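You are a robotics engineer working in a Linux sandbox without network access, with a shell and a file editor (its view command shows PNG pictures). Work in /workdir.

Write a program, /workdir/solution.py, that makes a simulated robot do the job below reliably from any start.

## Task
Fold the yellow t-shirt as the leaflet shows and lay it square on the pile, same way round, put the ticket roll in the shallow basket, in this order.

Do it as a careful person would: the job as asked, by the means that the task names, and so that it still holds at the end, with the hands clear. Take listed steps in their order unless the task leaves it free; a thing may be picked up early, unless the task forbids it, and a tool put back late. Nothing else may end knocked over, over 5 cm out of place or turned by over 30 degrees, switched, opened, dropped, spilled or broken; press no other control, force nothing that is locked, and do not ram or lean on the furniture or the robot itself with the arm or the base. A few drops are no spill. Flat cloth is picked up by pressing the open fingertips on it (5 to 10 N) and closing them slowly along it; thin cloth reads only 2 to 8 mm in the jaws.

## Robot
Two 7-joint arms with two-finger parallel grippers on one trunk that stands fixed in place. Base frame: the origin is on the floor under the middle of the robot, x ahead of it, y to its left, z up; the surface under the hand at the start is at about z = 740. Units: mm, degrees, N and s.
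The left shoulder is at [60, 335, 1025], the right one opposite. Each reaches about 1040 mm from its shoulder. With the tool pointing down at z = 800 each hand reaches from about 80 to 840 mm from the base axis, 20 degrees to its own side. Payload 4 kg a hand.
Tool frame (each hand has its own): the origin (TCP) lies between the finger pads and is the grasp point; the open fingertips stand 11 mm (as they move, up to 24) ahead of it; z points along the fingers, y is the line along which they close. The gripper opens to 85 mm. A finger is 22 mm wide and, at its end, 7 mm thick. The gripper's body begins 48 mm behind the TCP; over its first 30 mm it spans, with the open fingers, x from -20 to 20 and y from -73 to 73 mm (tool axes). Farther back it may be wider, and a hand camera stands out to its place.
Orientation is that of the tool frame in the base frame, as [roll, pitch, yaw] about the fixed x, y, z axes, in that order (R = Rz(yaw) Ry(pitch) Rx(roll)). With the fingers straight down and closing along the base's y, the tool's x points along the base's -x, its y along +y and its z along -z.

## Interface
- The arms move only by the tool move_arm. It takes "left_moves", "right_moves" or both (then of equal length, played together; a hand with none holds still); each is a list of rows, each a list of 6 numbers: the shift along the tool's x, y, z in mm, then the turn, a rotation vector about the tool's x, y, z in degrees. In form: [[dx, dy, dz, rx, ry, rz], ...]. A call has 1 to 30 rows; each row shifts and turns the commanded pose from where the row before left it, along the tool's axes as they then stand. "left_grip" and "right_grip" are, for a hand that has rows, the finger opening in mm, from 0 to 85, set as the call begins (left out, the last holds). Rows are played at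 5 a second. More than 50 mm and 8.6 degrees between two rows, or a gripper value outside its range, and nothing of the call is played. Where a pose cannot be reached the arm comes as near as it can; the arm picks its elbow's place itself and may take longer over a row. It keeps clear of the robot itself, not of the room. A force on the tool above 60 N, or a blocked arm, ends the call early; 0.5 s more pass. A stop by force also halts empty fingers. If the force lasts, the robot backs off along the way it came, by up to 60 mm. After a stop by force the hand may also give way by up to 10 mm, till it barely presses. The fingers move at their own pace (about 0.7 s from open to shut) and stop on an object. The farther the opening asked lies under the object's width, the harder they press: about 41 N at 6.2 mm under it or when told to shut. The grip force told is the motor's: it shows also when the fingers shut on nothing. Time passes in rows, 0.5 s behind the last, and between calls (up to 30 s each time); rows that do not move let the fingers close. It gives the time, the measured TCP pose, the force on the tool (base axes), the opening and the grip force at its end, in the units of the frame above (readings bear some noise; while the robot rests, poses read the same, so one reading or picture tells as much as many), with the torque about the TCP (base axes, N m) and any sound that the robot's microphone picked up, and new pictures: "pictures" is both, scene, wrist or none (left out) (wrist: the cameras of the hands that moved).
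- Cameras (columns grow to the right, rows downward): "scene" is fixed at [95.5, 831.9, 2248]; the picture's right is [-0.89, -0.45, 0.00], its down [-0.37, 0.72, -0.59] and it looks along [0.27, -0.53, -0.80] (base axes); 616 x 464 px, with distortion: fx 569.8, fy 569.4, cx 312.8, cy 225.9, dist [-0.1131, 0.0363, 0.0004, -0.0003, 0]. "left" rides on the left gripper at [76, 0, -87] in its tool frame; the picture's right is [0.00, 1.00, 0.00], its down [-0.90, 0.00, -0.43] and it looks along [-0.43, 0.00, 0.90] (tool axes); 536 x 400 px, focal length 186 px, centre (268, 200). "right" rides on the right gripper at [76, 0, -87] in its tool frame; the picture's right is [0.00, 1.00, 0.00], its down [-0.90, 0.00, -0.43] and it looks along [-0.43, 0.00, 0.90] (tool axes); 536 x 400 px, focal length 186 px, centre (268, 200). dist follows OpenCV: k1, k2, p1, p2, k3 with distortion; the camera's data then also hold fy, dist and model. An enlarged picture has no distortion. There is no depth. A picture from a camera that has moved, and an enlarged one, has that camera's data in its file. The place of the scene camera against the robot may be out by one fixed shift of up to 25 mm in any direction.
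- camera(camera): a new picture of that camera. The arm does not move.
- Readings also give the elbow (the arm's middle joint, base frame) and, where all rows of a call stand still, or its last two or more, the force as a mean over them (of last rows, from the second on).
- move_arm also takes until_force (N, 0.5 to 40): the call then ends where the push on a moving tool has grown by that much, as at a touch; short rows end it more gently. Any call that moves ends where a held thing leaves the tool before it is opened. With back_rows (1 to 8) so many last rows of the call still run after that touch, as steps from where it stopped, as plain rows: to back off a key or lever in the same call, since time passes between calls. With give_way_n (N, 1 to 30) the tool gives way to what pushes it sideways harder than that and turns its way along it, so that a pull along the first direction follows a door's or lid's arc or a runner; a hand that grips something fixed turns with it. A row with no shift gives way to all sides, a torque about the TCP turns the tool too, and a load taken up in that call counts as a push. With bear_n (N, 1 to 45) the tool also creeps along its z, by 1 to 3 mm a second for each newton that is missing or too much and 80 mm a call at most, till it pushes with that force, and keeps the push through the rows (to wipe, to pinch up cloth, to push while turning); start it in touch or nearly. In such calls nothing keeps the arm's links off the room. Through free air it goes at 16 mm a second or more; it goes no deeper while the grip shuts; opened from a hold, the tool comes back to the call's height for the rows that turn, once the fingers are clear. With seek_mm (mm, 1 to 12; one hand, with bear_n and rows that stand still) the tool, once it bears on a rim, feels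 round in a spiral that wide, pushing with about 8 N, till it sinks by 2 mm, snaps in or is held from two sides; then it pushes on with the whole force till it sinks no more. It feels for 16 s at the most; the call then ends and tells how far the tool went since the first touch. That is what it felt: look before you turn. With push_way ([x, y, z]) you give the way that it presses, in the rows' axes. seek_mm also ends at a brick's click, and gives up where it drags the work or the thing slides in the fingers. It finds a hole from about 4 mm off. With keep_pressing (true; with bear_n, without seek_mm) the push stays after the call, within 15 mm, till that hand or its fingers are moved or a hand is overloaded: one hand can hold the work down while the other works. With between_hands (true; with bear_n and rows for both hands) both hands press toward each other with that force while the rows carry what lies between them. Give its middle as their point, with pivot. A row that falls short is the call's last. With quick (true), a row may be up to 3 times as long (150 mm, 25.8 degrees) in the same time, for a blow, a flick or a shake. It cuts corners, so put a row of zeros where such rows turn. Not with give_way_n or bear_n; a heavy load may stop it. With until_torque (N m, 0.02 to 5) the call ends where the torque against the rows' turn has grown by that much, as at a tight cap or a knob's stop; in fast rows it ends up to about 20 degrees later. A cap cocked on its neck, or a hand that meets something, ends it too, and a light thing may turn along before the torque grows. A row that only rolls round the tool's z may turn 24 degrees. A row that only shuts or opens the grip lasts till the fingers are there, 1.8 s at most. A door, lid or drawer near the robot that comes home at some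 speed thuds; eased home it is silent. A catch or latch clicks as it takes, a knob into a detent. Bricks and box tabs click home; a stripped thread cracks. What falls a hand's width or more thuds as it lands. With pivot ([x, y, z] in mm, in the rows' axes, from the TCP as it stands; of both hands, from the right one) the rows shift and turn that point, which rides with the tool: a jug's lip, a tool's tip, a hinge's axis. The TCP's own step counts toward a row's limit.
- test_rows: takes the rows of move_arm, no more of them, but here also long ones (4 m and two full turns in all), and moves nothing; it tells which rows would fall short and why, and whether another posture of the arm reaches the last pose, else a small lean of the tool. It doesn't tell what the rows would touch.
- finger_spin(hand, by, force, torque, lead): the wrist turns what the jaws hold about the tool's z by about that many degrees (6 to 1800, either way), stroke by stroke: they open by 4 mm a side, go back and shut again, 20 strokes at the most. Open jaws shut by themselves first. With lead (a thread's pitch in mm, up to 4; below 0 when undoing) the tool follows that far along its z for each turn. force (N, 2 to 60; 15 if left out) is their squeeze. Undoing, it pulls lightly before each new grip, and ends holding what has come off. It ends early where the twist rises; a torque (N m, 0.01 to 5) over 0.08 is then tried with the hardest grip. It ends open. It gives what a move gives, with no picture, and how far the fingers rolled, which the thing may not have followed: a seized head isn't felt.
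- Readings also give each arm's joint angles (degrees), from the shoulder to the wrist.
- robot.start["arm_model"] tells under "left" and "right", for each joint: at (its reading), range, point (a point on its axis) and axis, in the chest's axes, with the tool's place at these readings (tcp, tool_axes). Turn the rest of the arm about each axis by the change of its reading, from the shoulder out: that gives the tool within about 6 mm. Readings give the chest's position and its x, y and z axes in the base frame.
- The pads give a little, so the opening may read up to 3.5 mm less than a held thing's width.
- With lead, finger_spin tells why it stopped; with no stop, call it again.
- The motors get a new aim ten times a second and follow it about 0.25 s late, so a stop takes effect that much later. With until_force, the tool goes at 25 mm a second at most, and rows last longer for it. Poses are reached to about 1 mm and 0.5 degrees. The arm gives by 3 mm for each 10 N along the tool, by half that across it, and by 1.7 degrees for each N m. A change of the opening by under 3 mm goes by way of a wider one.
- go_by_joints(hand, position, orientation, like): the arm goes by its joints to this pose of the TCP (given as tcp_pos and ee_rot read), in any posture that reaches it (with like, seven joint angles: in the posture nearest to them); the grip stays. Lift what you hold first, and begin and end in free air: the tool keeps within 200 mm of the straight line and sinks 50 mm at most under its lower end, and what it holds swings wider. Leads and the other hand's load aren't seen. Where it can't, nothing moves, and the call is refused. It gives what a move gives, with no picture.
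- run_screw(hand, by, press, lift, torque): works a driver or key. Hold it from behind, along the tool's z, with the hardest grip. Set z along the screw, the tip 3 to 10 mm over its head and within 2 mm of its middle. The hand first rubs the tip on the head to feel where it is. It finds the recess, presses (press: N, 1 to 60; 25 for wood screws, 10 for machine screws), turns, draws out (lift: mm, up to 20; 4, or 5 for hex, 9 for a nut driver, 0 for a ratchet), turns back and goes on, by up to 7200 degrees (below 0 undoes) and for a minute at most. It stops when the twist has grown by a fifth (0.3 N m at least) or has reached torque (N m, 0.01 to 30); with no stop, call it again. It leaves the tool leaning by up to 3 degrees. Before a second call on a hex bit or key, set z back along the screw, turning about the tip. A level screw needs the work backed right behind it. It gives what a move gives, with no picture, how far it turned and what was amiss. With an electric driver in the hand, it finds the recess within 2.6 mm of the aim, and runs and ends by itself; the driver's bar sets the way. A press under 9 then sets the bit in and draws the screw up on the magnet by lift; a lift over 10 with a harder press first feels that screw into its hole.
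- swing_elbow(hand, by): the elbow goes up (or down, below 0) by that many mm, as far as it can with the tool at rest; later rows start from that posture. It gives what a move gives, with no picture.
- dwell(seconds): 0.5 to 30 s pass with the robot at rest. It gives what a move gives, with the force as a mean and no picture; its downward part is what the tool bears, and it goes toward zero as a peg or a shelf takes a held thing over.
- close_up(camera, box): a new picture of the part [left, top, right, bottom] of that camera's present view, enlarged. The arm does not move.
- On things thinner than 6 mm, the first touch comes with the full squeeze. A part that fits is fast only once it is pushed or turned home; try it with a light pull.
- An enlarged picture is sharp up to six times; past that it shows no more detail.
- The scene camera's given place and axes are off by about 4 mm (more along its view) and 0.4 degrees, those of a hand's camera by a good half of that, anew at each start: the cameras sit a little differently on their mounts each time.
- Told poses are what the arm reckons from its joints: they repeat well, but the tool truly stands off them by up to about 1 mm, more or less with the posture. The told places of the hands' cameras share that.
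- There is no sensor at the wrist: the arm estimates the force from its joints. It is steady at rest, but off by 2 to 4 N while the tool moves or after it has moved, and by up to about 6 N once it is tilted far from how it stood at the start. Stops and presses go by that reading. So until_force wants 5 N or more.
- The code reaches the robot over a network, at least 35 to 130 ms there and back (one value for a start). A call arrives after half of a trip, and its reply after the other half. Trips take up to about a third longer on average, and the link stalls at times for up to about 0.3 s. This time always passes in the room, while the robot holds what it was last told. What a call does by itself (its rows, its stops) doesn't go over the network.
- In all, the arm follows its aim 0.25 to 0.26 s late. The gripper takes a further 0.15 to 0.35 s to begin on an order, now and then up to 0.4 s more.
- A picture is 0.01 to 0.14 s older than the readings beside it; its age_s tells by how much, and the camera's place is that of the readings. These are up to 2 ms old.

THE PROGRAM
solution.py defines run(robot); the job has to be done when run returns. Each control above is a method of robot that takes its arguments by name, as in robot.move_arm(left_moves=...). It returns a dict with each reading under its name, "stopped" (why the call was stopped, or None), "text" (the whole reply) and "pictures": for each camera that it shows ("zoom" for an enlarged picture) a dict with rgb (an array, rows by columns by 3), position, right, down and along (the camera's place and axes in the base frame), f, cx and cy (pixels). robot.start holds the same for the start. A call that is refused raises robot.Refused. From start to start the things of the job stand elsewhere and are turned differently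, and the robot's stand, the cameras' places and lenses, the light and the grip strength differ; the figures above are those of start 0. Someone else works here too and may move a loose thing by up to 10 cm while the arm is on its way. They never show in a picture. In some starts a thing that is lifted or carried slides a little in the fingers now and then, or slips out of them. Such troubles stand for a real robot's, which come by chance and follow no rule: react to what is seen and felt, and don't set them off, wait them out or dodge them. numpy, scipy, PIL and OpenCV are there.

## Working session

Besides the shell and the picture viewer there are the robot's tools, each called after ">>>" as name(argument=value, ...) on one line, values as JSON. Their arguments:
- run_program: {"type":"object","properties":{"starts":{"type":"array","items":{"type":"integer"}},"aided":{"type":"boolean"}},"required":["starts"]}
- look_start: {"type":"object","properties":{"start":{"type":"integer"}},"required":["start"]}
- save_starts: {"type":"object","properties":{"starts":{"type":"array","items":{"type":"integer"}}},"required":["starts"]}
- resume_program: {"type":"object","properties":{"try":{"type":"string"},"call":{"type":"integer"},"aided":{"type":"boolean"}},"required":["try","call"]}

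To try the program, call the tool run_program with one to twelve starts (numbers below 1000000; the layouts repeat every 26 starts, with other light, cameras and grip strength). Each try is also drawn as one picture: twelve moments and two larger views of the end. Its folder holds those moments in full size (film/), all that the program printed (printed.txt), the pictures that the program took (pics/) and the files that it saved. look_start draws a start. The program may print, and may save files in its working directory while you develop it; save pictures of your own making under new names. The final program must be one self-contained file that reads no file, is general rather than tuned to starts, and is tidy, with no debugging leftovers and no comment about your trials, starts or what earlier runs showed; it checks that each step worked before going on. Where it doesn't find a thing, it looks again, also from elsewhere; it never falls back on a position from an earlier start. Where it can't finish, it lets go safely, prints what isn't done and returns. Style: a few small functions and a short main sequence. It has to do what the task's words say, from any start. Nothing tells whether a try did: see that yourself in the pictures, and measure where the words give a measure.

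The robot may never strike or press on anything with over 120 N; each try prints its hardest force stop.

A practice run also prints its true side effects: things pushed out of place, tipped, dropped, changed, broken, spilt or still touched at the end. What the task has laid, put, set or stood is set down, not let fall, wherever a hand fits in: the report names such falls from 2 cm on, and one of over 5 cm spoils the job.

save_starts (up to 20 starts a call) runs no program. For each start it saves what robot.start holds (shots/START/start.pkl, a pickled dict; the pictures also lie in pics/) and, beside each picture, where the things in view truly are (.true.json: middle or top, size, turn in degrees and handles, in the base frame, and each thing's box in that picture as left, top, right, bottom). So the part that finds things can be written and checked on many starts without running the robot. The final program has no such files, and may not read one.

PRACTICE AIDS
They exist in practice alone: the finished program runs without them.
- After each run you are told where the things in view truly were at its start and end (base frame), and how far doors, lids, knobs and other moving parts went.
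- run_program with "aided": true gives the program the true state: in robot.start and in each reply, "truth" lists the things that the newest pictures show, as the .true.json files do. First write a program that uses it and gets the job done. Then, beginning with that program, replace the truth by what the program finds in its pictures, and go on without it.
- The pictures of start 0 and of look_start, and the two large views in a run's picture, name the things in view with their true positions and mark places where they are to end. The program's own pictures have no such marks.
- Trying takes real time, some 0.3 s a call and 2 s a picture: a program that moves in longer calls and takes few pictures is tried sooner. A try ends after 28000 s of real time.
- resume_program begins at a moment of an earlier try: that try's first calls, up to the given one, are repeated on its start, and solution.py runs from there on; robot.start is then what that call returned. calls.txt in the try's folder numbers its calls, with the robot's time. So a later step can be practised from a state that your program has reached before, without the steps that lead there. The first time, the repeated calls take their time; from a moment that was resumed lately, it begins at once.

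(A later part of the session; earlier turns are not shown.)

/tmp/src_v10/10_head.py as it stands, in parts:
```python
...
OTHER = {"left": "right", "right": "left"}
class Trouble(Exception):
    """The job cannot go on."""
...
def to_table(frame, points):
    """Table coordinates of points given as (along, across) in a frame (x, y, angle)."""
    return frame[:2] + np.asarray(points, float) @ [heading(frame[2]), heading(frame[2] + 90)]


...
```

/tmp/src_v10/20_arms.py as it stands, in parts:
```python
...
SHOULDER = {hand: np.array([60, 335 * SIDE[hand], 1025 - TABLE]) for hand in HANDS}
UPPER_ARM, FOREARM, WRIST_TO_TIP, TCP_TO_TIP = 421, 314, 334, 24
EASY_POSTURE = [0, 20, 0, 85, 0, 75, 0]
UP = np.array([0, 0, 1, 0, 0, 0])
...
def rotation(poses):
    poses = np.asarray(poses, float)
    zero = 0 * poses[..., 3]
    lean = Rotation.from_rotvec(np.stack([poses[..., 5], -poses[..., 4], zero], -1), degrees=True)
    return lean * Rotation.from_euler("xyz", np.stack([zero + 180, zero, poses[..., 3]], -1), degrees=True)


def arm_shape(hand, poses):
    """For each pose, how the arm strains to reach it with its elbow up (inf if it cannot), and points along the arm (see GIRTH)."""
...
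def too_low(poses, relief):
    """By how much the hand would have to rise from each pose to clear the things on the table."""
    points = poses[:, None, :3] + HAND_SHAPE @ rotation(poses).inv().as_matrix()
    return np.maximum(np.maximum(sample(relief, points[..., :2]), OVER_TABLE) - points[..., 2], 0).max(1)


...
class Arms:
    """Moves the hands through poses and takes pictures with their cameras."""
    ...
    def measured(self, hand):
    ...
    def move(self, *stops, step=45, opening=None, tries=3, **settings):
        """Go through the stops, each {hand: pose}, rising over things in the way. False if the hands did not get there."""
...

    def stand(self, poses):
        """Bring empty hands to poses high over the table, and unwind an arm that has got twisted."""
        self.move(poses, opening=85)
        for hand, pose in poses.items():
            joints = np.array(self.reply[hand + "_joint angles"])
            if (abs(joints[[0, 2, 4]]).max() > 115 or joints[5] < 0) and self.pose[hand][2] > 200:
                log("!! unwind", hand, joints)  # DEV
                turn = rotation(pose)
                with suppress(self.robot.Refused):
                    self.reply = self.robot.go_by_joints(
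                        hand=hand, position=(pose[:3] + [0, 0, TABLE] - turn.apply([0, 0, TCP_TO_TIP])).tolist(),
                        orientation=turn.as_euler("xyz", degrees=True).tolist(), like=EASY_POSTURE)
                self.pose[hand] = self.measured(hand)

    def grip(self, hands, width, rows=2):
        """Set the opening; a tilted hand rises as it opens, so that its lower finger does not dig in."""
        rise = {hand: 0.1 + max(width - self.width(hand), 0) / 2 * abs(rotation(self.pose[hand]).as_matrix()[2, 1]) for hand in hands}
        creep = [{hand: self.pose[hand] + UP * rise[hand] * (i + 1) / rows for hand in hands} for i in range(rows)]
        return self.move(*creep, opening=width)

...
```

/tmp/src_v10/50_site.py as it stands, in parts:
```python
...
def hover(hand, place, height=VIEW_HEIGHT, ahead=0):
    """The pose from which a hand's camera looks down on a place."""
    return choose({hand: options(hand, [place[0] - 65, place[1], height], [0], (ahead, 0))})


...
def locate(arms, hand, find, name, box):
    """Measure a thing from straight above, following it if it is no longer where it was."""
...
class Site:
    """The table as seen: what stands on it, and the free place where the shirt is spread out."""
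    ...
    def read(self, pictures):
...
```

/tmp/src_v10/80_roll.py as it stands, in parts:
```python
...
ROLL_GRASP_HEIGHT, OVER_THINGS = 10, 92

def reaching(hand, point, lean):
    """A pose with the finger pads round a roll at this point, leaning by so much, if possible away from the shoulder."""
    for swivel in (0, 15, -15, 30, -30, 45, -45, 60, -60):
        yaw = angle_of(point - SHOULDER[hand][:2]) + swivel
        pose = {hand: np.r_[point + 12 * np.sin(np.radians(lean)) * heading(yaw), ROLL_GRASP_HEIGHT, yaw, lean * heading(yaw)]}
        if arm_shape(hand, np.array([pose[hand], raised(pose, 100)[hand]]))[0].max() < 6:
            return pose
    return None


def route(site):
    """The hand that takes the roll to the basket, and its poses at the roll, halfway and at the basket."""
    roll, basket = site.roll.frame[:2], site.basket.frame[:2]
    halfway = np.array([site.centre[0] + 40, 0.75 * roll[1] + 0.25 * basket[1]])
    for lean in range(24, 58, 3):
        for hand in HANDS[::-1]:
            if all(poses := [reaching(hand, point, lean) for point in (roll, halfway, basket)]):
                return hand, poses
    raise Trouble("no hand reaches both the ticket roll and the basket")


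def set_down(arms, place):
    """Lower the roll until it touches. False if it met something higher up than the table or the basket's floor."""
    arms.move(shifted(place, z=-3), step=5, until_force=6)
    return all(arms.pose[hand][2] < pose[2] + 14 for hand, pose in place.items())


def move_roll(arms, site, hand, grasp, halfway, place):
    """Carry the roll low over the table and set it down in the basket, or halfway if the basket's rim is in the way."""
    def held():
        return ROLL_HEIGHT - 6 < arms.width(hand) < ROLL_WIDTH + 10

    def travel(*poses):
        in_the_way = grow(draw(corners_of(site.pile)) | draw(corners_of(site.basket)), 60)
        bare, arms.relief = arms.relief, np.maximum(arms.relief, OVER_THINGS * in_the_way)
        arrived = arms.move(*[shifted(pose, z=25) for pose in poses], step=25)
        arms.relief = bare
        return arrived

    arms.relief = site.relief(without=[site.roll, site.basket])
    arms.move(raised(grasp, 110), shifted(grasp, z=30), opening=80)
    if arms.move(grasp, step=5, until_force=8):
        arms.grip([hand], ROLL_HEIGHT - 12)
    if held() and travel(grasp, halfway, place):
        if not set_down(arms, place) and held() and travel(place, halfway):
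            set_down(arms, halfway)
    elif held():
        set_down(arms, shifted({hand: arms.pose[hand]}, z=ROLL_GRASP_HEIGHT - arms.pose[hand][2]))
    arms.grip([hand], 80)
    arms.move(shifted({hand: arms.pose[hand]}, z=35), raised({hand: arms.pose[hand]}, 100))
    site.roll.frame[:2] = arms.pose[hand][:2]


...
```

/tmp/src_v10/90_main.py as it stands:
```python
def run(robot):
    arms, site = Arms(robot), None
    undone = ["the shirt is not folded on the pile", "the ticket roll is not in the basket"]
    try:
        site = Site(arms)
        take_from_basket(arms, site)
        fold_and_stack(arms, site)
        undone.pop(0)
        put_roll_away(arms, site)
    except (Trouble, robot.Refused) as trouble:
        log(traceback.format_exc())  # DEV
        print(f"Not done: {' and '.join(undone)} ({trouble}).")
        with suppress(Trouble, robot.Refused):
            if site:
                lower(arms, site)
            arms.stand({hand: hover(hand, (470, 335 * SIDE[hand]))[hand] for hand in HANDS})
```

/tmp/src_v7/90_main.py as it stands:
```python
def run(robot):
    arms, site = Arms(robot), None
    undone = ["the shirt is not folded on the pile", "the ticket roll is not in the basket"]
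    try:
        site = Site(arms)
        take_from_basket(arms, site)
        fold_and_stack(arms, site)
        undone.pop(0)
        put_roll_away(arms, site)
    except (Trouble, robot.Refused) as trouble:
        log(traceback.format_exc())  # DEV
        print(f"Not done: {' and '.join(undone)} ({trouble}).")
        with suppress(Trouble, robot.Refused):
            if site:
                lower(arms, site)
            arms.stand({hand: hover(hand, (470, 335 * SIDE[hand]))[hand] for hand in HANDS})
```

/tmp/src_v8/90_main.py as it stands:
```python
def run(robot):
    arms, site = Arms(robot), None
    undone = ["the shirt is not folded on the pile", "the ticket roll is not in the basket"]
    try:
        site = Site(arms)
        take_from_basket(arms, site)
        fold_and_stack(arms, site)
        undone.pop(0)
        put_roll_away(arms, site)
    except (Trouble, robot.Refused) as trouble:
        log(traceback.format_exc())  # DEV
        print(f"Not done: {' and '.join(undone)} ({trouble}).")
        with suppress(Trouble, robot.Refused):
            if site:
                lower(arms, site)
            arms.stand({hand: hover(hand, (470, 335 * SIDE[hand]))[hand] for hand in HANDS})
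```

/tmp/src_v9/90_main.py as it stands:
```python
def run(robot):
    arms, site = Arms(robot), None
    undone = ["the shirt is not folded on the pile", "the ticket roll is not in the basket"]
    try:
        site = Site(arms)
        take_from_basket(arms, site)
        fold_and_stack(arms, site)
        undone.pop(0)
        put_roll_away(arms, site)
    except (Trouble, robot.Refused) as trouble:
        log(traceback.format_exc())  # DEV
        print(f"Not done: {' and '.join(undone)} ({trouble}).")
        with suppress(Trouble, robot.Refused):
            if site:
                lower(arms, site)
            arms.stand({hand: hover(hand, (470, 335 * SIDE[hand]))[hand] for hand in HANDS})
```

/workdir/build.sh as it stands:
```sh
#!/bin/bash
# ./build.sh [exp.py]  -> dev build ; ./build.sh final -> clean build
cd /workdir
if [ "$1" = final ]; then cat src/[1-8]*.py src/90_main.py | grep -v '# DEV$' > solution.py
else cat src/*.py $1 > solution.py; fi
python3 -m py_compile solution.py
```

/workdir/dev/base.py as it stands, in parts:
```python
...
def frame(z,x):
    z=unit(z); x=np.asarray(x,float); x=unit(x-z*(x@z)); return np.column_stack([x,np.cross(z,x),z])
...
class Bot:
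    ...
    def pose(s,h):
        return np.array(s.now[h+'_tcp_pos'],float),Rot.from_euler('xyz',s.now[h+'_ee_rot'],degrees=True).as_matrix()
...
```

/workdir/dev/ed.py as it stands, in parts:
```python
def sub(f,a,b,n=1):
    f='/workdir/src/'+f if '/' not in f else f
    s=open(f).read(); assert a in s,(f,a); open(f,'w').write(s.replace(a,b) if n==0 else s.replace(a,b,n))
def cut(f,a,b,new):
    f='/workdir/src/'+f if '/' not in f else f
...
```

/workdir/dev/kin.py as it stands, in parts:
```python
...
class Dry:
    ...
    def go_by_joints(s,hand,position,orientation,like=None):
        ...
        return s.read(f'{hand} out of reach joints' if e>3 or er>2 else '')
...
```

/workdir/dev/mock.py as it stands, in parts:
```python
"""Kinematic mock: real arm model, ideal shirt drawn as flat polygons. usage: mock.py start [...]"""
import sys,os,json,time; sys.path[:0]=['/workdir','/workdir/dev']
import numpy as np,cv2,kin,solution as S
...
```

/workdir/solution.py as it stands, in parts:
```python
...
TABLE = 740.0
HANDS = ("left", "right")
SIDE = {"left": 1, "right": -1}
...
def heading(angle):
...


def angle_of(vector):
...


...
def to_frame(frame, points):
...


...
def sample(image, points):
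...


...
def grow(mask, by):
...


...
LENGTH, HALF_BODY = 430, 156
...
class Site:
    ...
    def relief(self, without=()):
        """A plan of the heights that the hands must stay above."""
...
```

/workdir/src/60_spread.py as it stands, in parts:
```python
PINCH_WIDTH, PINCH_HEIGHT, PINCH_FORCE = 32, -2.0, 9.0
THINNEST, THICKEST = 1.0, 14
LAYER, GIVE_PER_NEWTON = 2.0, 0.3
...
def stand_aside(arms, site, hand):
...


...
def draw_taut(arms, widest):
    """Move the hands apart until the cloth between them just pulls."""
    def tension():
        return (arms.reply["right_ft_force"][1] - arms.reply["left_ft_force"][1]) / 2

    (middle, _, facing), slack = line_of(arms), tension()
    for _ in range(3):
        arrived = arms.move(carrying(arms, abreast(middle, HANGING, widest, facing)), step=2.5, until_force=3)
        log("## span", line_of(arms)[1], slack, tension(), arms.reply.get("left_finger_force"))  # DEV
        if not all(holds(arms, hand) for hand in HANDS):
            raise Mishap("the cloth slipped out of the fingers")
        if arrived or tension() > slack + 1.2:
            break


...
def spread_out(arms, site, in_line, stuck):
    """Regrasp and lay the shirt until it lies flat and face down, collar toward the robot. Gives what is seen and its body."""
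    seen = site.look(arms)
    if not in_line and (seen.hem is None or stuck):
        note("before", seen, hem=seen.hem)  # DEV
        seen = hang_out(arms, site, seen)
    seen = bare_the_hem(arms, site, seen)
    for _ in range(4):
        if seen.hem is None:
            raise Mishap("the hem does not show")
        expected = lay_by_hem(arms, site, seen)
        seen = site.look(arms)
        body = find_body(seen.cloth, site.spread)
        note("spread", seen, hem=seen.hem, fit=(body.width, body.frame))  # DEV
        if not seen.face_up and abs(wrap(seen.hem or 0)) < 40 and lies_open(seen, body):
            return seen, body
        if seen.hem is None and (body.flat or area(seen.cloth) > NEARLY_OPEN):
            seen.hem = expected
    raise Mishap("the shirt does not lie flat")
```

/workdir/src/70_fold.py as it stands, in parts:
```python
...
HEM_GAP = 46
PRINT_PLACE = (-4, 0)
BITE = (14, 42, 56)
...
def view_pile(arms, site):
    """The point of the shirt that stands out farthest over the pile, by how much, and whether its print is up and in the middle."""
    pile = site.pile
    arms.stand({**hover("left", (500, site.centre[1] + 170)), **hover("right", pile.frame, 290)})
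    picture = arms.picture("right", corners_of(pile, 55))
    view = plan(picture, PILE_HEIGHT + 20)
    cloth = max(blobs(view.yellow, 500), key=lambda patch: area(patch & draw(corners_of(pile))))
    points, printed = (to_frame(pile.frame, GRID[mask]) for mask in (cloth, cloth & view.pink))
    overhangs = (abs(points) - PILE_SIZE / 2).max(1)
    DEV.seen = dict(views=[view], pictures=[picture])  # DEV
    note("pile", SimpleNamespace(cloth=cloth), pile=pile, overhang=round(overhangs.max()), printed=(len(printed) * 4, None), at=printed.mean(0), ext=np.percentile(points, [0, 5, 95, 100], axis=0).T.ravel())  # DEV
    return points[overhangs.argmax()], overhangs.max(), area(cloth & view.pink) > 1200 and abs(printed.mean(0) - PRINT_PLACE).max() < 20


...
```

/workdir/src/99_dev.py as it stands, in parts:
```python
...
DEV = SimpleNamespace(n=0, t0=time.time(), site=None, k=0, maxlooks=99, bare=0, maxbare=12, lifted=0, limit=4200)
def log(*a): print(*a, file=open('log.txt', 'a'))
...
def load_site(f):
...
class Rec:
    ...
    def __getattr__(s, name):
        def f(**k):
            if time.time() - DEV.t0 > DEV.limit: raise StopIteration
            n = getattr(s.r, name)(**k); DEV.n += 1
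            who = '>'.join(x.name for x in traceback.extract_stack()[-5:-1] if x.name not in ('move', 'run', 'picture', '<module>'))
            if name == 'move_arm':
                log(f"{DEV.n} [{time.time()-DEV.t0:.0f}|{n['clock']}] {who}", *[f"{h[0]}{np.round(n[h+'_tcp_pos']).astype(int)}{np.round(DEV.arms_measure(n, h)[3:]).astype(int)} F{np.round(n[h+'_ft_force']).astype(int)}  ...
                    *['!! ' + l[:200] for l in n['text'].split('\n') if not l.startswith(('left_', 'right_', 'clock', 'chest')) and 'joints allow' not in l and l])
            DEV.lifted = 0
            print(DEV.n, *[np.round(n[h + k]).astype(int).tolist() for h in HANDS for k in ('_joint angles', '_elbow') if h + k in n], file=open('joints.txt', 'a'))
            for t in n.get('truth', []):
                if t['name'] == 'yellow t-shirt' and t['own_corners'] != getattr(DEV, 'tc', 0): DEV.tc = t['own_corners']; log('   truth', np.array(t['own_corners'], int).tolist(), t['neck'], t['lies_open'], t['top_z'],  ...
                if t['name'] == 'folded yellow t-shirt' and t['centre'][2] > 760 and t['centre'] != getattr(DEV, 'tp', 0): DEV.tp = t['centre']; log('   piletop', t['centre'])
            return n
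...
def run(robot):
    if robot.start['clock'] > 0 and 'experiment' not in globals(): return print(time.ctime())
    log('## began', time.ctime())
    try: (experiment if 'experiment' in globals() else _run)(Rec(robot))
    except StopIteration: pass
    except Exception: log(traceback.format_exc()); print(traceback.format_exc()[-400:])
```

```bash
cd /workdir; cp -r src /tmp/src_v11; tail -12 runs/033_start22/joints.txt | tr -d ' ' | grep '\[' | cut -c1-120; cat > /tmp/e9.py <<'EOF'
import sys; sys.path.insert(0,'/workdir/dev')
from ed import *
sub('60_spread.py','THINNEST, THICKEST = 1.0, 14','THINNEST, THICKEST = 0.4, 14')
sub('60_spread.py',', arms.reply.get("left_finger_force"))',')')
sub('60_spread.py','''    for _ in range(3):
        arrived''','''    for _ in range(4):
        arrived''')
sub('70_fold.py','PRINT_PLACE = (-4, 0)','PRINT_PLAY = (30, 22)')
sub('70_fold.py','abs(printed.mean(0) - PRINT_PLACE).max() < 20','np.all(abs(printed.mean(0)) < PRINT_PLAY)')
cut('20_arms.py','    def stand(','    def grip(','''    def twisted(self, hand):
        joints = np.array(self.reply[hand + "_joint angles"])
        return abs(joints[[0, 2, 4]]).max() > 115 or joints[5] < 0

    def unwind(self, hand, pose):
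        """Bring a twisted arm to a pose in its easy posture, by way of its own side if there is no room for that."""
        aside = np.array([470, 480 * SIDE[hand], 330, 0, 0, 0])
        for start, end in [(self.pose[hand] + UP * max(200 - self.pose[hand][2], 1), pose), (pose, aside), (aside, aside), (aside, pose)]:
            if self.twisted(hand):
                self.move({hand: start})
                turn = rotation(end)
                log("!! unwind", hand, self.reply[hand + "_joint angles"])  # DEV
                with suppress(self.robot.Refused):
                    self.reply = self.robot.go_by_joints(
                        hand=hand, position=(end[:3] + [0, 0, TABLE] - turn.apply([0, 0, TCP_TO_TIP])).tolist(),
                        orientation=turn.as_euler("xyz", degrees=True).tolist(), like=EASY_POSTURE)
                    self.pose[hand] = self.measured(hand)
        self.move({hand: pose}, opening=85)

    def stand(self, poses):
        """Bring empty hands to poses high over the table."""
        if unflipped := {hand: pose for hand, pose in poses.items() if self.reply[hand + "_joint angles"][5] >= 0}:
            self.move(unflipped, opening=85)
        for hand in filter(self.twisted, poses):
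            self.unwind(hand, poses[hand])

''')
sub('99_dev.py','''            n = getattr(s.r, name)(**k); DEV.n += 1
''','''            try: n = getattr(s.r, name)(**k); DEV.n += 1
            except s.Refused as e: log('!! REFUSED', name, e); raise
''')
sub('99_dev.py',"if robot.start['clock'] > 0 and","if robot.start['clock'] > 1 and")
cut('80_roll.py','def reaching(','def route(','''def reaching(hand, point, lean, relief):
    """A pose with the finger pads round a roll at this point, leaning by so much: clear of things, and away from the shoulder."""
    def cost(pose):
        spread = pose + np.outer([-22, 0, 22], [*heading(pose[3] + 90), 0, 0, 0, 0])
        return 3 * too_low(spread, relief).sum() + abs(pose[3] - ahead)

    ahead = angle_of(point - SHOULDER[hand][:2])
    poses = [np.r_[point + 12 * np.sin(np.radians(lean)) * heading(yaw), ROLL_GRASP_HEIGHT, yaw, lean * heading(yaw)]
             for yaw in ahead + np.arange(-75, 76, 15)]
    poses = [pose for pose in poses if arm_shape(hand, np.array([pose, pose + OVER_THINGS * UP]))[0].max() < 16]
    return {hand: min(poses, key=cost)} if poses else None


''')
sub('80_roll.py','''    for lean in range(24, 58, 3):
        for hand in HANDS[::-1]:
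            if all(poses := [reaching(hand, point, lean) for point in (roll, halfway, basket)]):
                return hand, poses
''','''    relief = site.relief(without=[site.roll, site.basket])
    for lean, hand in product(range(24, 58, 3), HANDS[::-1]):
        if all(poses := [reaching(hand, point, lean, relief) for point in (roll, halfway, basket)]):
            return hand, poses
''')
EOF
python3 /tmp/e9.py && ./build.sh && cat > /tmp/rollchk.py <<'EOF'
import sys,glob,os; sys.path.insert(0,'/workdir'); os.chdir('/tmp')
import solution as S, numpy as np
done=set()
for d in sorted(glob.glob('/workdir/runs/0[123]*'))[::-1]:
    L=int(d.split('start')[1])%26; fs=sorted(glob.glob(d+'/n*.pkl'))
    if L in done or not fs: continue
    try: s,_=S.load_site(fs[0])
    except Exception as e: continue
    if not s.roll: print(L,'no roll'); done.add(L); continue
    done.add(L); h,p=S.route(s); rel=s.relief(without=[s.roll,s.basket]); g=p[0][h]
    print(L,h,'roll in leaflet',S.to_frame(s.leaflet,s.roll.frame[:2]).round(),'pile',S.to_frame(s.pile.frame,s.roll.frame[:2]).round(),g.round(),'sw',round(g[3]-S.angle_of(s.roll.frame[:2]-S.SHOULDER[h][:2])),S.too_low(g+np.outer([-22,0,22],[*S.heading(g[3]+90),0,0,0,0]),rel).round(),[round(q[h][3]) for q in p[1:]])
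EOF
python3 /tmp/rollchk.py | sort -n
```

```text
247[54,25,14,82,-5,73,-48][167,190,1407][55,47,79,77,133,-88,-163][248,-81,1307]
248[10,49,-79,80,49,88,-95][372,283,1303][49,41,61,76,144,-80,-171][250,-123,1338]
249[-18,38,-90,69,42,105,-58][295,418,1363][70,31,89,73,148,-101,-170][148,-127,1383]
253[-18,37,-90,69,42,105,-58][295,419,1363][28,26,82,81,154,-95,-128][235,-250,1399]
254[-18,37,-90,69,42,105,-58][295,419,1363][-18,13,6,80,-2,88,24][146,-364,1435]
255[5,62,-73,117,71,64,-71][428,305,1227][-18,13,7,80,-2,88,25][147,-364,1435]
256[7,64,-70,118,73,62,-73][432,297,1218][-18,13,7,80,-2,88,25][147,-364,1435]
257[7,63,-70,117,73,62,-73][432,296,1219][-18,13,7,80,-2,88,25][147,-364,1435]
0 no roll
1 right roll in leaflet [ -56. -386.] pile [-243.   49.] [ 735. -330.   10.    0.   27.    0.] sw 0 [0. 0. 0.] [6, 59]
2 right roll in leaflet [-110. -365.] pile [-196.  -34.] [ 641. -505.   10.  -16.   23.   -7.] sw 0 [0. 0. 0.] [-28, 55]
3 right roll in leaflet [ -16. -293.] pile [-290. -164.] [ 746. -226.   10.    9.   24.    4.] sw 0 [0. 0. 0.] [44, 57]
4 right roll in leaflet [ -39. -428.] pile [-228.  -44.] [ 778. -375.   10.   -3.   30.   -2.] sw 0 [0. 0. 0.] [-1, 54]
5 right roll in leaflet [ -52. -378.] pile [-179.   93.] [ 746. -548.   10.  -17.   23.   -7.] sw 0 [0. 0. 0.] [-51, 43]
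6 right roll in leaflet [-127. -315.] pile [-201.  -72.] [ 783. -250.   10.   22.   36.   14.] sw 15 [0. 0. 0.] [-8, 51]
7 no roll
8 right roll in leaflet [ -44. -283.] pile [-187.  123.] [ 710. -378.   10.   -4.   24.   -2.] sw 0 [0. 0. 0.] [43, 49]
9 right roll in leaflet [ -92. -500.] pile [-137.  141.] [ 571. -668.   10.  -33.   20.  -13.] sw 0 [0. 0. 0.] [-31, 48]
10 right roll in leaflet [ -36. -364.] pile [-250.   11.] [ 763. -376.   10.   -3.   24.   -1.] sw 0 [0. 0. 0.] [1, 58]
11 right roll in leaflet [  77. -374.] pile [-262.   72.] [ 760. -345.   10.   -1.   24.   -0.] sw 0 [0. 0. 0.] [-24, 58]
12 right roll in leaflet [ -69. -241.] pile [-249. -106.] [ 787. -461.   10.  -10.   24.   -4.] sw 0 [0. 0. 0.] [3, 41]
13 right roll in leaflet [  47. -362.] pile [-342.   10.] [ 771. -371.   10.   -3.   24.   -1.] sw 0 [0. 0. 0.] [-11, 60]
14 right roll in leaflet [ -92. -407.] pile [-240.   68.] [ 678. -491.   10.  -14.   23.   -6.] sw 0 [0. 0. 0.] [49, 52]
15 left roll in leaflet [ 121. -420.] pile [-333.   -5.] [720. -40.  10. -30.  21. -12.] sw 0 [0. 0. 0.] [-71, 35]
16 right roll in leaflet [  79. -271.] pile [-242.  -99.] [ 773. -391.   10.   40.   18.   15.] sw 45 [0. 0. 0.] [-16, 53]
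17 right roll in leaflet [ -96. -252.] pile [-194. -217.] [ 624. -165.   10.   17.   23.    7.] sw 0 [0. 0. 0.] [34, 61]
18 right roll in leaflet [  19. -270.] pile [-322. -139.] [ 749. -433.   10.   -8.   24.   -3.] sw 0 [0. 0. 0.] [37, 51]
19 left roll in leaflet [ -56. -324.] pile [-212. -229.] [ 748. -161.   10.  -36.   22.  -16.] sw 0 [0. 0. 0.] [-36, -28]
20 right roll in leaflet [  55. -335.] pile [-229. -118.] [ 737. -340.   10.   -0.   24.   -0.] sw 0 [0. 0. 0.] [34, 57]
21 left roll in leaflet [ -39. -370.] pile [-198.  -25.] [ 635. -265.   10.  -46.   17.  -17.] sw 0 [0. 0. 0.] [-45, -27]
22 right roll in leaflet [ -33. -481.] pile [-192.   31.] [ 667. -429.   10.   -9.   24.   -4.] sw 0 [0. 0. 0.] [-18, 55]
23 right roll in leaflet [  54. -412.] pile [-188.   56.] [ 717. -492.   10.  -13.   23.   -6.] sw 0 [0. 0. 0.] [-55, 53]
24 right roll in leaflet [   2. -396.] pile [-248.   60.] [ 696. -404.   10.   -6.   27.   -3.] sw 0 [0. 0. 0.] [76, 61]
25 right roll in leaflet [ -46. -269.] pile [-185. -209.] [ 749. -323.   10.    1.   24.    0.] sw 0 [0. 0. 0.] [19, 52]
```

```bash
cd /workdir; cat > /tmp/e10.py <<'EOF'
import sys; sys.path.insert(0,'/workdir/dev')
from ed import *
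cut('80_roll.py','def route(','    raise Trouble("no hand','''def route(site):
    """The hand that takes the roll, and its poses: at the roll, clear of the leaflet, at the basket and at the free place."""
    roll = site.roll.frame[:2]
    clear = to_table(site.leaflet, np.minimum(to_frame(site.leaflet, roll), (-70, np.inf)))
    relief = site.relief(without=[site.roll, site.basket])
    for lean, hand in product(range(24, 58, 3), HANDS[::-1]):
        if all(poses := [reaching(hand, point, lean, relief) for point in (roll, clear, site.basket.frame[:2], site.centre)]):
            return hand, poses
''')
sub('80_roll.py','hand, grasp, halfway, place):','hand, grasp, clear, place, free):')
sub('80_roll.py','or halfway if the basket\'s rim is in the way','or in the free place if something is in the way')
sub('80_roll.py','travel(grasp, halfway, place)','travel(grasp, clear, place)')
sub('80_roll.py','travel(place, halfway)','travel(place, free)')
sub('80_roll.py','set_down(arms, halfway)','set_down(arms, free)')
EOF
python3 /tmp/e10.py && ./build.sh && python3 /tmp/rollchk.py | sort -n | sed 's/roll in.*pile [^]]*\]//' | tr -s ' ' | tr '\n' '|'; cp exp.py /tmp/exp_foldpile.py; cat > exp.py <<'EOF'
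def experiment(robot):
    arms = Arms(robot); site = Site(arms); arms.relief = site.relief()
    if to_frame(site.leaflet, site.roll.frame[:2])[0] > 0:
        hand, poses = route(site)
        arms.stand(hover(OTHER[hand], (430, -620 * SIDE[hand])))
        site.roll = locate(arms, hand, find_roll, "ticket roll", site.roll)
        move_roll(arms, site, hand, *route(site)[1])
        site.roll = locate(arms, hand, find_roll, "ticket roll", site.roll); log('## roll', site.roll.frame)
        site.roll.frame[:2] = (700, -450)
        site.roll = locate(arms, hand, find_roll, "ticket roll", site.roll); log('## roll', site.roll.frame)
        return
    look = {hand: hover(hand, (530, site.centre[1] + 170 * SIDE[hand]), 385, 3)[hand] for hand in HANDS}
    for near, far in (HANDS, HANDS[::-1]):
        m = np.array([1, SIDE[near], 1, SIDE[near], 1, SIDE[near]])
        arms.stand(look)
        for a, b in [([297,-176,112,17,0,0],[630,-157,112,0,0,0]), ([297,-176,8,17,0,0],[647,-157,8,0,0,0]), ([297,-110,55,17,0,-20],[647,-100,50,0,6,-18]),
                     ([298,-46,16,17,0,-33],[647,-34,14,0,12,-30]), ([298,-6,55,17,0,-33],[642,4,50,0,12,-30]), ([309,-6,122,17,0,-33],[628,6,120,0,12,-30])]:
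            arms.move({near: m * a, far: m * b}, opening=32)
        log('## joints', arms.reply[near + '_joint angles'])
        arms.stand(look)
        log('## joints', arms.reply[near + '_joint angles'])
EOF
./build.sh exp.py
```

```text
4 right [ 778. -375. 10. -3. 30. -2.] sw 0 [0. 0. 0.] [-3, 54, 31]|6 right [ 783. -250. 10. 22. 36. 14.] sw 15 [0. 0. 0.] [-8, 51, 3]|10 right [ 763. -376. 10. -3. 24. -1.] sw 0 [0. 0. 0.] [-4, 58, -4]|11 right [ 760. -345. 10. -1. 24. -0.] sw 0 [0. 0. 0.] [-1, 58, 42]|14 right [ 678. -491. 10. -14. 23. -6.] sw 0 [0. 0. 0.] [-14, 52, 15]|16 right [ 773. -391. 10. 40. 18. 15.] sw 45 [0. 0. 0.] [-7, 53, -23]|18 right [ 749. -433. 10. -8. 24. -3.] sw 0 [0. 0. 0.] [-9, 51, 50]|20 right [ 737. -340. 10. -0. 24. -0.] sw 0 [0. 0. 0.] [46, 57, 38]|22 right [ 667. -429. 10. -9. 24. -4.] sw 0 [0. 0. 0.] [-9, 55, 24]|23 right [ 717. -492. 10. -13. 23. -6.] sw 0 [0. 0. 0.] [-14, 53, 47]|24 right [ 696. -404. 10. -6. 27. -3.] sw 0 [0. 0. 0.] [-22, 61, 26]|25 right [ 749. -323. 10. 1. 24. 0.] sw 0 [0. 0. 0.] [1, 52, 41]|Traceback (most recent call last):
  File "/tmp/rollchk.py", line 10, in <module>
    done.add(L); h,p=S.route(s); rel=s.relief(without=[s.roll,s.basket]); g=p[0][h]
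                     ~~~~~~~^^^
  File "/workdir/solution.py", line 1117, in route
    raise Trouble("no hand reaches both the ticket roll and the basket")
solution.Trouble: no hand reaches both the ticket roll and the basket
```

>>> run_program(starts=[16,22], aided=true)

```text
start 16: the program ran to its end; ended at 67 s after 39 calls; force stops 0; side effects: none; picture: runs/034_start16/film.png
truly, at the start (base frame, mm): yellow t-shirt middle [516.0, 262.0, 782.0], its own corners (two of the hem, then the upper outer ends) [[485.0, 238.0, 746.0], [519.0, 287.0, 745.0], [528.0, 349.0, 745.0], [538.0, 196.0, 745.0]], the middle of its top edge [525.0, 306.0, 796.0], 18% lying open; ticket roll middle [774.0, -386.0, 755.0], turned 98.0 degrees; folded yellow t-shirt middle [522.0, -497.0, 771.0], turned -91.0 degrees; folded yellow t-shirt middle [532.0, -494.0, 750.0], turned -93.0 degrees; raffle lollipop carton middle [780.0, 325.0, 890.0], turned -92.0 degrees; mint chew carton middle [780.0, -647.0, 890.0], turned -93.0 degrees; shallow basket middle [508.0, 267.0, 770.0], turned -114.0 degrees; mint chew carton middle [780.0, -647.0, 790.0], turned -89.0 degrees; raffle lollipop carton middle [780.0, 325.0, 790.0], turned -88.0 degrees
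truly, at the end (base frame, mm): yellow t-shirt middle [527.0, 273.0, 767.0], its own corners (two of the hem, then the upper outer ends) [[486.0, 234.0, 746.0], [525.0, 290.0, 745.0], [534.0, 355.0, 745.0], [549.0, 187.0, 745.0]], the middle of its top edge [547.0, 317.0, 767.0], 21% lying open; ticket roll middle [445.0, -187.0, 755.0], turned 107.0 degrees; shirt basket top [508.0, 267.0, 744.0], turned -114.0 degrees; folded yellow t-shirt middle [522.0, -497.0, 771.0], turned -91.0 degrees; leaflet middle [769.0, -123.0, 873.0], turned -86.0 degrees

start 22: the program ran to its end; ended at 45 s after 28 calls; force stops 0; side effects: none; picture: runs/034_start22/film.png
truly, at the start (base frame, mm): yellow t-shirt middle [537.0, 328.0, 782.0], its own corners (two of the hem, then the upper outer ends) [[537.0, 289.0, 746.0], [520.0, 346.0, 745.0], [477.0, 392.0, 745.0], [603.0, 304.0, 745.0]], the middle of its top edge [508.0, 363.0, 796.0], 18% lying open; ticket roll middle [662.0, -434.0, 755.0], turned 65.0 degrees; shallow basket middle [529.0, 324.0, 770.0], turned -62.0 degrees; raffle lollipop carton middle [780.0, 425.0, 890.0], turned -92.0 degrees; leaflet middle [798.0, 50.0, 873.0], turned -90.0 degrees; folded yellow t-shirt middle [468.0, -410.0, 771.0], turned -85.0 degrees
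truly, at the end (base frame, mm): yellow t-shirt middle [537.0, 328.0, 782.0], its own corners (two of the hem, then the upper outer ends) [[537.0, 289.0, 746.0], [520.0, 346.0, 745.0], [477.0, 392.0, 745.0], [603.0, 304.0, 745.0]], the middle of its top edge [508.0, 363.0, 796.0], 18% lying open; ticket roll middle [662.0, -434.0, 755.0], turned 65.0 degrees; shirt basket top [529.0, 324.0, 744.0], turned -62.0 degrees; shallow basket middle [529.0, 324.0, 770.0], turned -62.0 degrees; folded yellow t-shirt middle [468.0, -410.0, 771.0], turned -85.0 degrees
```

```bash
cd /workdir; F='s/\[[0-9]*|[0-9.]*\] //; s/, /,/g; s/  */ /g; s/array//g; s/; the comm.*//; s/experiment>//; s/F\[[^]]*\]//g'; for s in 16 22; do grep -v -e truth -e piletop runs/034_start$s/log.txt | sed -n '/## site/,$p' | sed "$F" | cut -c1-230; done
```

```text
## site [509.4 267.6 66.3] [ 527. -495. 180.] [219. 179.] [ 769.5 -394.4 -28.1] 292.0 [ 677. -128.3 2.8] spread [ 238. -195. 4.]
13 stand l[ 367 619 1114][0 0 0]  w85.2 
14 locate>stand r[ 702 -394 1054][0 6 0]  w85.2 
16 move_roll r[ 777 -388 803][56 14 20]  w80.3 
17 move_roll r[ 777 -388 773][56 13 20]  w80.3 
18 move_roll>grip r[ 777 -388 774][56 14 20]  w52.4 
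19 move_roll>travel r[543 44 859][34 17 12]  w52.4 GUARD 61
20 move_roll>travel r[507 263 860][53 15 20]  w52.4 GUARD 0
21 move_roll>set_down r[507 264 797][53 15 20]  w52.4 stopped in row 16 (right hand): the force on the tool changed by as much as was asked
22 move_roll>travel r[ 446 -186 799][67 9 22]  w52.4 GUARD 61
23 move_roll>set_down r[ 446 -186 774][67 9 22]  w52.4 stopped in row 6 (right hand): the force on the tool changed by as much as was asked
24 move_roll>grip r[ 446 -186 774][67 9 22]  w80.3 
25 move_roll r[ 442 -187 874][67 9 22]  w80.3 
26 locate>stand r[ 380 -177 1053][0 0 0]  w85.2 
## roll [ 451. -185. -90.]
28 locate>stand r[ 633 -450 1054][0 0 0]  w85.2 
30 locate>search>stand r[ 624 -450 1112][ 0 21 0]  w85.2 
32 locate>search>stand r[ 584 -351 1112][ 0 21 0]  w85.2 
34 locate>search>stand r[ 584 -600 1112][ 0 21 0]  w85.2 
36 locate>search>stand r[ 351 -349 1113][0 3 0]  w85.2 
38 locate>stand r[ 384 -186 1052][0 0 0]  w85.2 
## roll [ 451. -185. -90.]
## site [527.7 323. -62.4] [ 468.5 -408.9 183.7] [219.2 183.6] [ 660.4 -428.2 -71.6] 290.0 [703.2 52.5 -1. ] spread [254. -8.9 0. ]
13 stand l[ 464 160 1149][0 3 0]  w85.0 r[ 465 -180 1148][0 3 0]  w85.0 
14 experiment l[ 297 -177 876][17 0 0]  w31.8 r[ 631 -157 876][0 0 0]  w31.8 
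15 experiment l[ 296 -176 772][17 0 0]  w31.8 r[ 648 -158 772][0 0 0]  w31.8 
16 experiment l[ 297 -103 818][ 17 0 -20]  w31.8 r[646 -94 812][ 0 6 -18]  w31.8 
17 experiment l[298 -33 777][ 17 0 -33]  w31.8 r[643 -22 774][ 0 12 -30]  w31.8 
18 experiment l[298 7 815][ 17 0 -33]  w31.8 r[638 16 810][ 0 12 -30]  w31.8 
19 experiment l[310 7 883][ 17 0 -33]  w31.8 r[624 17 880][ 0 12 -30]  w31.8 
## joints [-15.0,39.0,-67.4,130.1,51.0,14.0,-104.1]
20 stand l[ 463 161 1149][0 3 0]  w85.0 r[ 464 -179 1148][0 3 0]  w85.0 
## joints [-17.9,32.9,-81.5,68.6,36.1,101.6,-52.8]
21 stand l[ 464 161 1149][0 3 0]  w85.0 r[ 464 -179 1148][0 3 0]  w85.0 
22 experiment l[630 157 876][0 0 0]  w31.5 r[298 176 876][-17 0 0]  w31.8 
23 experiment l[647 156 772][0 0 0]  w31.5 r[298 176 772][-17 0 0]  w31.8 
24 experiment l[645 94 812][ 0 6 18]  w31.5 r[298 103 817][-17 0 20]  w31.8 
25 experiment l[643 22 774][ 0 12 30]  w31.5 r[299 33 776][-17 0 33]  w31.8 
26 experiment l[637 -16 810][ 0 12 30]  w31.5 r[299 -6 814][-17 0 33]  w31.8 
27 experiment l[624 -18 880][ 0 12 30]  w31.5 r[309 -7 881][-17 0 33]  w31.8 
## joints [-8.0,31.3,-53.7,130.8,-5.6,8.0,-48.5]
28 stand l[ 464 160 1149][0 3 0]  w85.0 r[ 464 -179 1149][0 3 0]  w85.0 
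## joints [-11.7,20.3,-50.9,70.2,17.5,93.7,-35.7]
```

```bash
cd /workdir; cat > /tmp/e11.py <<'EOF'
import sys; sys.path.insert(0,'/workdir/dev')
from ed import *
sub('80_roll.py','''    relief = site.relief(without=[site.roll, site.basket])
    for lean''','''    free = to_table(site.spread, (LENGTH - 90, 0))
    relief = site.relief(without=[site.roll, site.basket])
    for lean''')
sub('80_roll.py','site.basket.frame[:2], site.centre)]','site.basket.frame[:2], free)]')
EOF
python3 /tmp/e11.py && ./build.sh && python3 /tmp/rollchk.py | sort -n | sed 's/roll in.*pile [^]]*\]//; s/\. / /g' | tr -s ' ' | tr '\n' '|'; cat > /tmp/rollchk2.py <<'EOF'
import sys,glob,os; sys.path.insert(0,'/workdir'); os.chdir('/tmp')
import solution as S, numpy as np
done=set()
for d in sorted(glob.glob('/workdir/runs/0[123]*'))[::-1]:
    L=int(d.split('start')[1])%26; fs=sorted(glob.glob(d+'/n*.pkl'))
    if L in done or not fs: continue
    try: s,_=S.load_site(fs[0])
    except Exception as e: continue
    done.add(L)
    if not s.roll: s.roll=S.SimpleNamespace(frame=np.array({0:[785,-459,0.],7:[773,-465,0.]}[L]),size=np.array([54,54]))
    out=[]
    for t,name in (s.roll,'r'),(s.basket,'b'):
        f=t.frame.copy()
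        for a in range(0,360,60):
            t.frame[:2]=f[:2]+95*S.heading(a)
            try:
                h,p=S.route(s); g=p[0][h]; low=S.too_low(g[None],s.relief(without=[s.roll,s.basket]))[0]
                if low>3 and S.sample(S.grow(s.relief(without=[s.roll])>0,24),s.roll.frame[:2])==0: out.append(f'{name}{a}:low{low:.0f}')
            except S.Trouble: out.append(f'{name}{a}:none')
        t.frame=f
    if out: print(L,out)
EOF
echo; python3 /tmp/rollchk2.py | sort -n
```

```text
0 no roll|1 right [ 735 -330 10 0 27 0.] sw 0 [0 0 0.] [0, 59, 32]|2 right [ 641 -505 10 -16 23 -7.] sw 0 [0 0 0.] [-16, 55, 17]|3 right [ 746 -226 10 9 24 4.] sw 0 [0 0 0.] [9, 57, 32]|4 right [ 778 -375 10 -3 30 -2.] sw 0 [0 0 0.] [-3, 54, 25]|5 right [ 746 -548 10 -17 23 -7.] sw 0 [0 0 0.] [-18, 43, 8]|6 right [ 783 -250 10 22 36 14.] sw 15 [0 0 0.] [-8, 51, 29]|7 no roll|8 right [ 710 -378 10 -4 24 -2.] sw 0 [0 0 0.] [-4, 49, 24]|9 right [ 571 -668 10 -33 20 -13.] sw 0 [0 0 0.] [-33, 48, 8]|10 right [ 763 -376 10 -3 24 -1.] sw 0 [0 0 0.] [-4, 58, 23]|11 right [ 760 -345 10 -1 24 -0.] sw 0 [0 0 0.] [-1, 58, 34]|12 right [ 787 -461 10 -10 24 -4.] sw 0 [0 0 0.] [-10, 41, 12]|13 right [ 771 -371 10 -3 24 -1.] sw 0 [0 0 0.] [-4, 60, 31]|14 right [ 678 -491 10 -14 23 -6.] sw 0 [0 0 0.] [-14, 52, 24]|15 left [720 -40 10 -30 21 -12.] sw 0 [0 0 0.] [8, 35, 3]|16 right [ 773 -391 10 40 18 15.] sw 45 [0 0 0.] [-7, 53, 18]|17 right [ 624 -165 10 17 23 7.] sw 0 [0 0 0.] [17, 61, 35]|18 right [ 749 -433 10 -8 24 -3.] sw 0 [0 0 0.] [-9, 51, 15]|19 left [ 748 -161 10 -36 22 -16.] sw 0 [0 0 0.] [-37, -28, -22]|20 right [ 737 -340 10 -0 24 -0.] sw 0 [0 0 0.] [46, 57, 30]|21 left [ 635 -265 10 -46 17 -17.] sw 0 [0 0 0.] [-48, -27, -32]|22 right [ 667 -429 10 -9 24 -4.] sw 0 [0 0 0.] [-9, 55, 31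]|23 right [ 717 -492 10 -13 23 -6.] sw 0 [0 0 0.] [-14, 53, 24]|24 right [ 696 -404 10 -6 27 -3.] sw 0 [0 0 0.] [-22, 61, 33]|25 right [ 749 -323 10 1 24 0.] sw 0 [0 0 0.] [1, 52, 22]|
0 ['r120:low103']
6 ['r240:low18']
12 ['r0:low38']
20 ['r60:low22']
21 ['r240:low28']
```

```bash
cd /workdir; python3 - <<'EOF'
import sys; sys.path.insert(0,'/workdir/dev')
from ed import *
sub('80_roll.py','arms.relief = site.relief(without=[site.roll, site.basket])','arms.relief = site.relief(without=[site.roll, site.basket, site.pile])')
s=open('exp.py').read().replace('17,0,-33]','17,-6,-45]').replace('17,0,-20]','17,-6,-20]'); open('exp.py','w').write(s)
EOF
./build.sh exp.py
```

```text
(no output)
```

>>> run_program(starts=[22], aided=true)

```text
start 22: the program ran to its end; ended at 46 s after 28 calls; force stops 0; side effects: none; picture: runs/035_start22/film.png
truly, at the start (base frame, mm): yellow t-shirt middle [537.0, 328.0, 782.0], its own corners (two of the hem, then the upper outer ends) [[537.0, 289.0, 746.0], [520.0, 346.0, 745.0], [477.0, 392.0, 745.0], [603.0, 304.0, 745.0]], the middle of its top edge [508.0, 363.0, 796.0], 18% lying open; ticket roll middle [662.0, -434.0, 755.0], turned 65.0 degrees; shallow basket middle [529.0, 324.0, 770.0], turned -62.0 degrees; raffle lollipop carton middle [780.0, 425.0, 890.0], turned -92.0 degrees; leaflet middle [798.0, 50.0, 873.0], turned -90.0 degrees; folded yellow t-shirt middle [468.0, -410.0, 771.0], turned -85.0 degrees
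truly, at the end (base frame, mm): yellow t-shirt middle [537.0, 328.0, 782.0], its own corners (two of the hem, then the upper outer ends) [[537.0, 289.0, 746.0], [520.0, 346.0, 745.0], [477.0, 392.0, 745.0], [603.0, 304.0, 745.0]], the middle of its top edge [508.0, 363.0, 796.0], 18% lying open; ticket roll middle [662.0, -434.0, 755.0], turned 65.0 degrees; shirt basket top [529.0, 324.0, 744.0], turned -62.0 degrees; shallow basket middle [529.0, 324.0, 770.0], turned -62.0 degrees; folded yellow t-shirt middle [468.0, -410.0, 771.0], turned -85.0 degrees
```

```bash
cd /workdir; F='s/\[[0-9]*|[0-9.]*\] //; s/, /,/g; s/  */ /g; s/array//g; s/; the comm.*//; s/experiment>//; s/F\[[^]]*\]//g'; for s in 22; do grep -v -e truth -e piletop -e '\] experiment l' runs/035_start$s/log.txt | sed -n '/## site/,$p' | sed "$F" | cut -c1-330; done
```

```text
## site [527.7 323. -62.4] [ 468.4 -408.9 183.6] [219.2 183.6] [ 660.8 -428.4 -71.6] 290.0 [703.7 52.7 -1.2] spread [254. -8.9 0. ]
13 stand l[ 464 162 1149][0 3 0]  w85.0 r[ 465 -178 1149][0 3 0]  w85.0 
## joints [-25.6,53.0,-69.9,132.0,48.3,8.2,-89.3]
20 stand l[ 464 161 1149][0 3 0]  w85.0 r[ 464 -180 1149][0 4 0]  w85.0 
## joints [-17.7,31.3,-78.1,68.6,33.5,100.1,-51.0]
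21 stand l[ 464 161 1150][0 3 0]  w85.0 r[ 464 -179 1149][0 3 0]  w85.0 
## joints [-23.3,48.6,-63.9,132.3,-8.2,5.1,-33.1]
28 stand l[ 464 161 1148][0 3 0]  w85.0 r[ 464 -179 1149][0 3 0]  w85.0 
## joints [-14.4,21.8,-56.4,70.1,19.8,94.6,-37.9]
```

```bash
cd /workdir; cat > exp.py <<'EOF'
def experiment(robot):
    arms = Arms(robot); site = Site(arms); arms.relief = site.relief()
    look = {hand: hover(hand, (530, site.centre[1] + 170 * SIDE[hand]), 385, 3)[hand] for hand in HANDS}
    for pose, like in [([309,-6,122,17,0,-33], [18,22,-18,131,113,-23,-169]), (look['left'], [71,36,97,72,141,-106,-166])]:
        arms.stand(look); stand_aside(arms, site, 'right')
        pose = np.array(pose, float); turn = rotation(pose)
        with suppress(robot.Refused):
            arms.reply = robot.go_by_joints(hand='left', position=(pose[:3] + [0, 0, TABLE] - turn.apply([0, 0, TCP_TO_TIP])).tolist(), orientation=turn.as_euler("xyz", degrees=True).tolist(), like=like)
        arms.pose['left'] = arms.measured('left'); log('## pose', arms.pose['left'])
        arms.move({'right': np.array([628,6,120,0,12,-30.]) if pose[2] < 200 else look['right']})
        log('## joints', arms.reply['left_joint angles'])
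        arms.stand(look)
        log('## joints', arms.reply['left_joint angles'], arms.pose['left'])
EOF
./build.sh exp.py
```

```text
(no output)
```

>>> run_program(starts=[22], aided=true)

```text
start 22: the program ran to its end; ended at 92 s after 28 calls; force stops 0; side effects: none; picture: runs/036_start22/film.png
truly, at the start (base frame, mm): yellow t-shirt middle [537.0, 328.0, 782.0], its own corners (two of the hem, then the upper outer ends) [[537.0, 289.0, 746.0], [520.0, 346.0, 745.0], [477.0, 392.0, 745.0], [603.0, 304.0, 745.0]], the middle of its top edge [508.0, 363.0, 796.0], 18% lying open; ticket roll middle [662.0, -434.0, 755.0], turned 65.0 degrees; shallow basket middle [529.0, 324.0, 770.0], turned -62.0 degrees; raffle lollipop carton middle [780.0, 425.0, 890.0], turned -92.0 degrees; leaflet middle [798.0, 50.0, 873.0], turned -90.0 degrees; folded yellow t-shirt middle [468.0, -410.0, 771.0], turned -85.0 degrees
truly, at the end (base frame, mm): yellow t-shirt middle [537.0, 328.0, 782.0], its own corners (two of the hem, then the upper outer ends) [[537.0, 289.0, 746.0], [520.0, 346.0, 745.0], [477.0, 392.0, 745.0], [603.0, 304.0, 745.0]], the middle of its top edge [508.0, 363.0, 796.0], 18% lying open; ticket roll middle [662.0, -434.0, 755.0], turned 65.0 degrees; shirt basket top [529.0, 324.0, 744.0], turned -62.0 degrees; shallow basket middle [529.0, 324.0, 770.0], turned -62.0 degrees; folded yellow t-shirt middle [468.0, -410.0, 771.0], turned -85.0 degrees
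```

```bash
cd /workdir; F='s/\[[0-9]*|[0-9.]*\] //; s/, /,/g; s/  */ /g; s/array//g; s/; the comm.*//; s/experiment>//; s/F\[[^]]*\]//g'; for s in 22; do grep -v -e truth -e piletop runs/036_start$s/log.txt | sed -n '/## site/,$p' | sed "$F" | cut -c1-330; done
```

```text
## site [527.6 323.4 -62.5] [ 468.3 -408.4 183.6] [219.3 184.6] [ 660.5 -428.5 -71.6] 290.0 [703.1 52.6 -1. ] spread [254. -8.4 0. ]
13 stand l[ 464 163 1150][0 3 0]  w85.0 r[ 464 -178 1148][0 3 0]  w85.0 
14 stand_aside>stand r[ 436 -488 1114][0 0 0]  w85.0 
## pose [309. -5.9 121.4 17.1 0.2 -32.9]
16 experiment r[624 17 881][ 0 12 -30]  w85.0 
## joints [19.4,21.3,-15.6,131.5,111.0,-23.0,-166.5]
17 stand r[ 464 -180 1149][0 3 0]  w85.0 
18 stand>unwind l[309 7 961][ 17 0 -33]  w85.0 
!! unwind left [90.3,17.5,72.7,126.6,116.7,-55.3,-175.2]
20 stand>unwind l[ 464 162 1149][0 3 0]  w85.0 
## joints [21.8,15.2,-1.9,69.9,1.5,92.2,-23.9] [465. 161.6 385. 0. 3. 0. ]
21 stand l[ 464 161 1149][0 3 0]  w85.0 r[ 464 -180 1149][0 3 0]  w85.0 
22 stand_aside>stand r[ 434 -488 1114][0 0 0]  w85.0 
## pose [465.7 161.5 384.8 -0.2 2.9 -0.1]
24 experiment r[ 463 -178 1148][0 3 0]  w85.0 
## joints [70.2,37.1,98.2,71.6,139.8,-106.7,-165.2]
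25 stand r[ 464 -179 1149][0 3 0]  w85.0 
26 stand>unwind l[ 464 162 1150][0 3 0]  w85.0 
!! unwind left [70.1,37.0,98.2,71.3,139.8,-106.9,-165.3]
28 stand>unwind l[ 463 161 1149][0 3 0]  w85.0 
## joints [23.2,15.0,-0.2,69.9,1.3,92.3,-23.0] [465. 161.6 385. 0. 3. 0. ]
```

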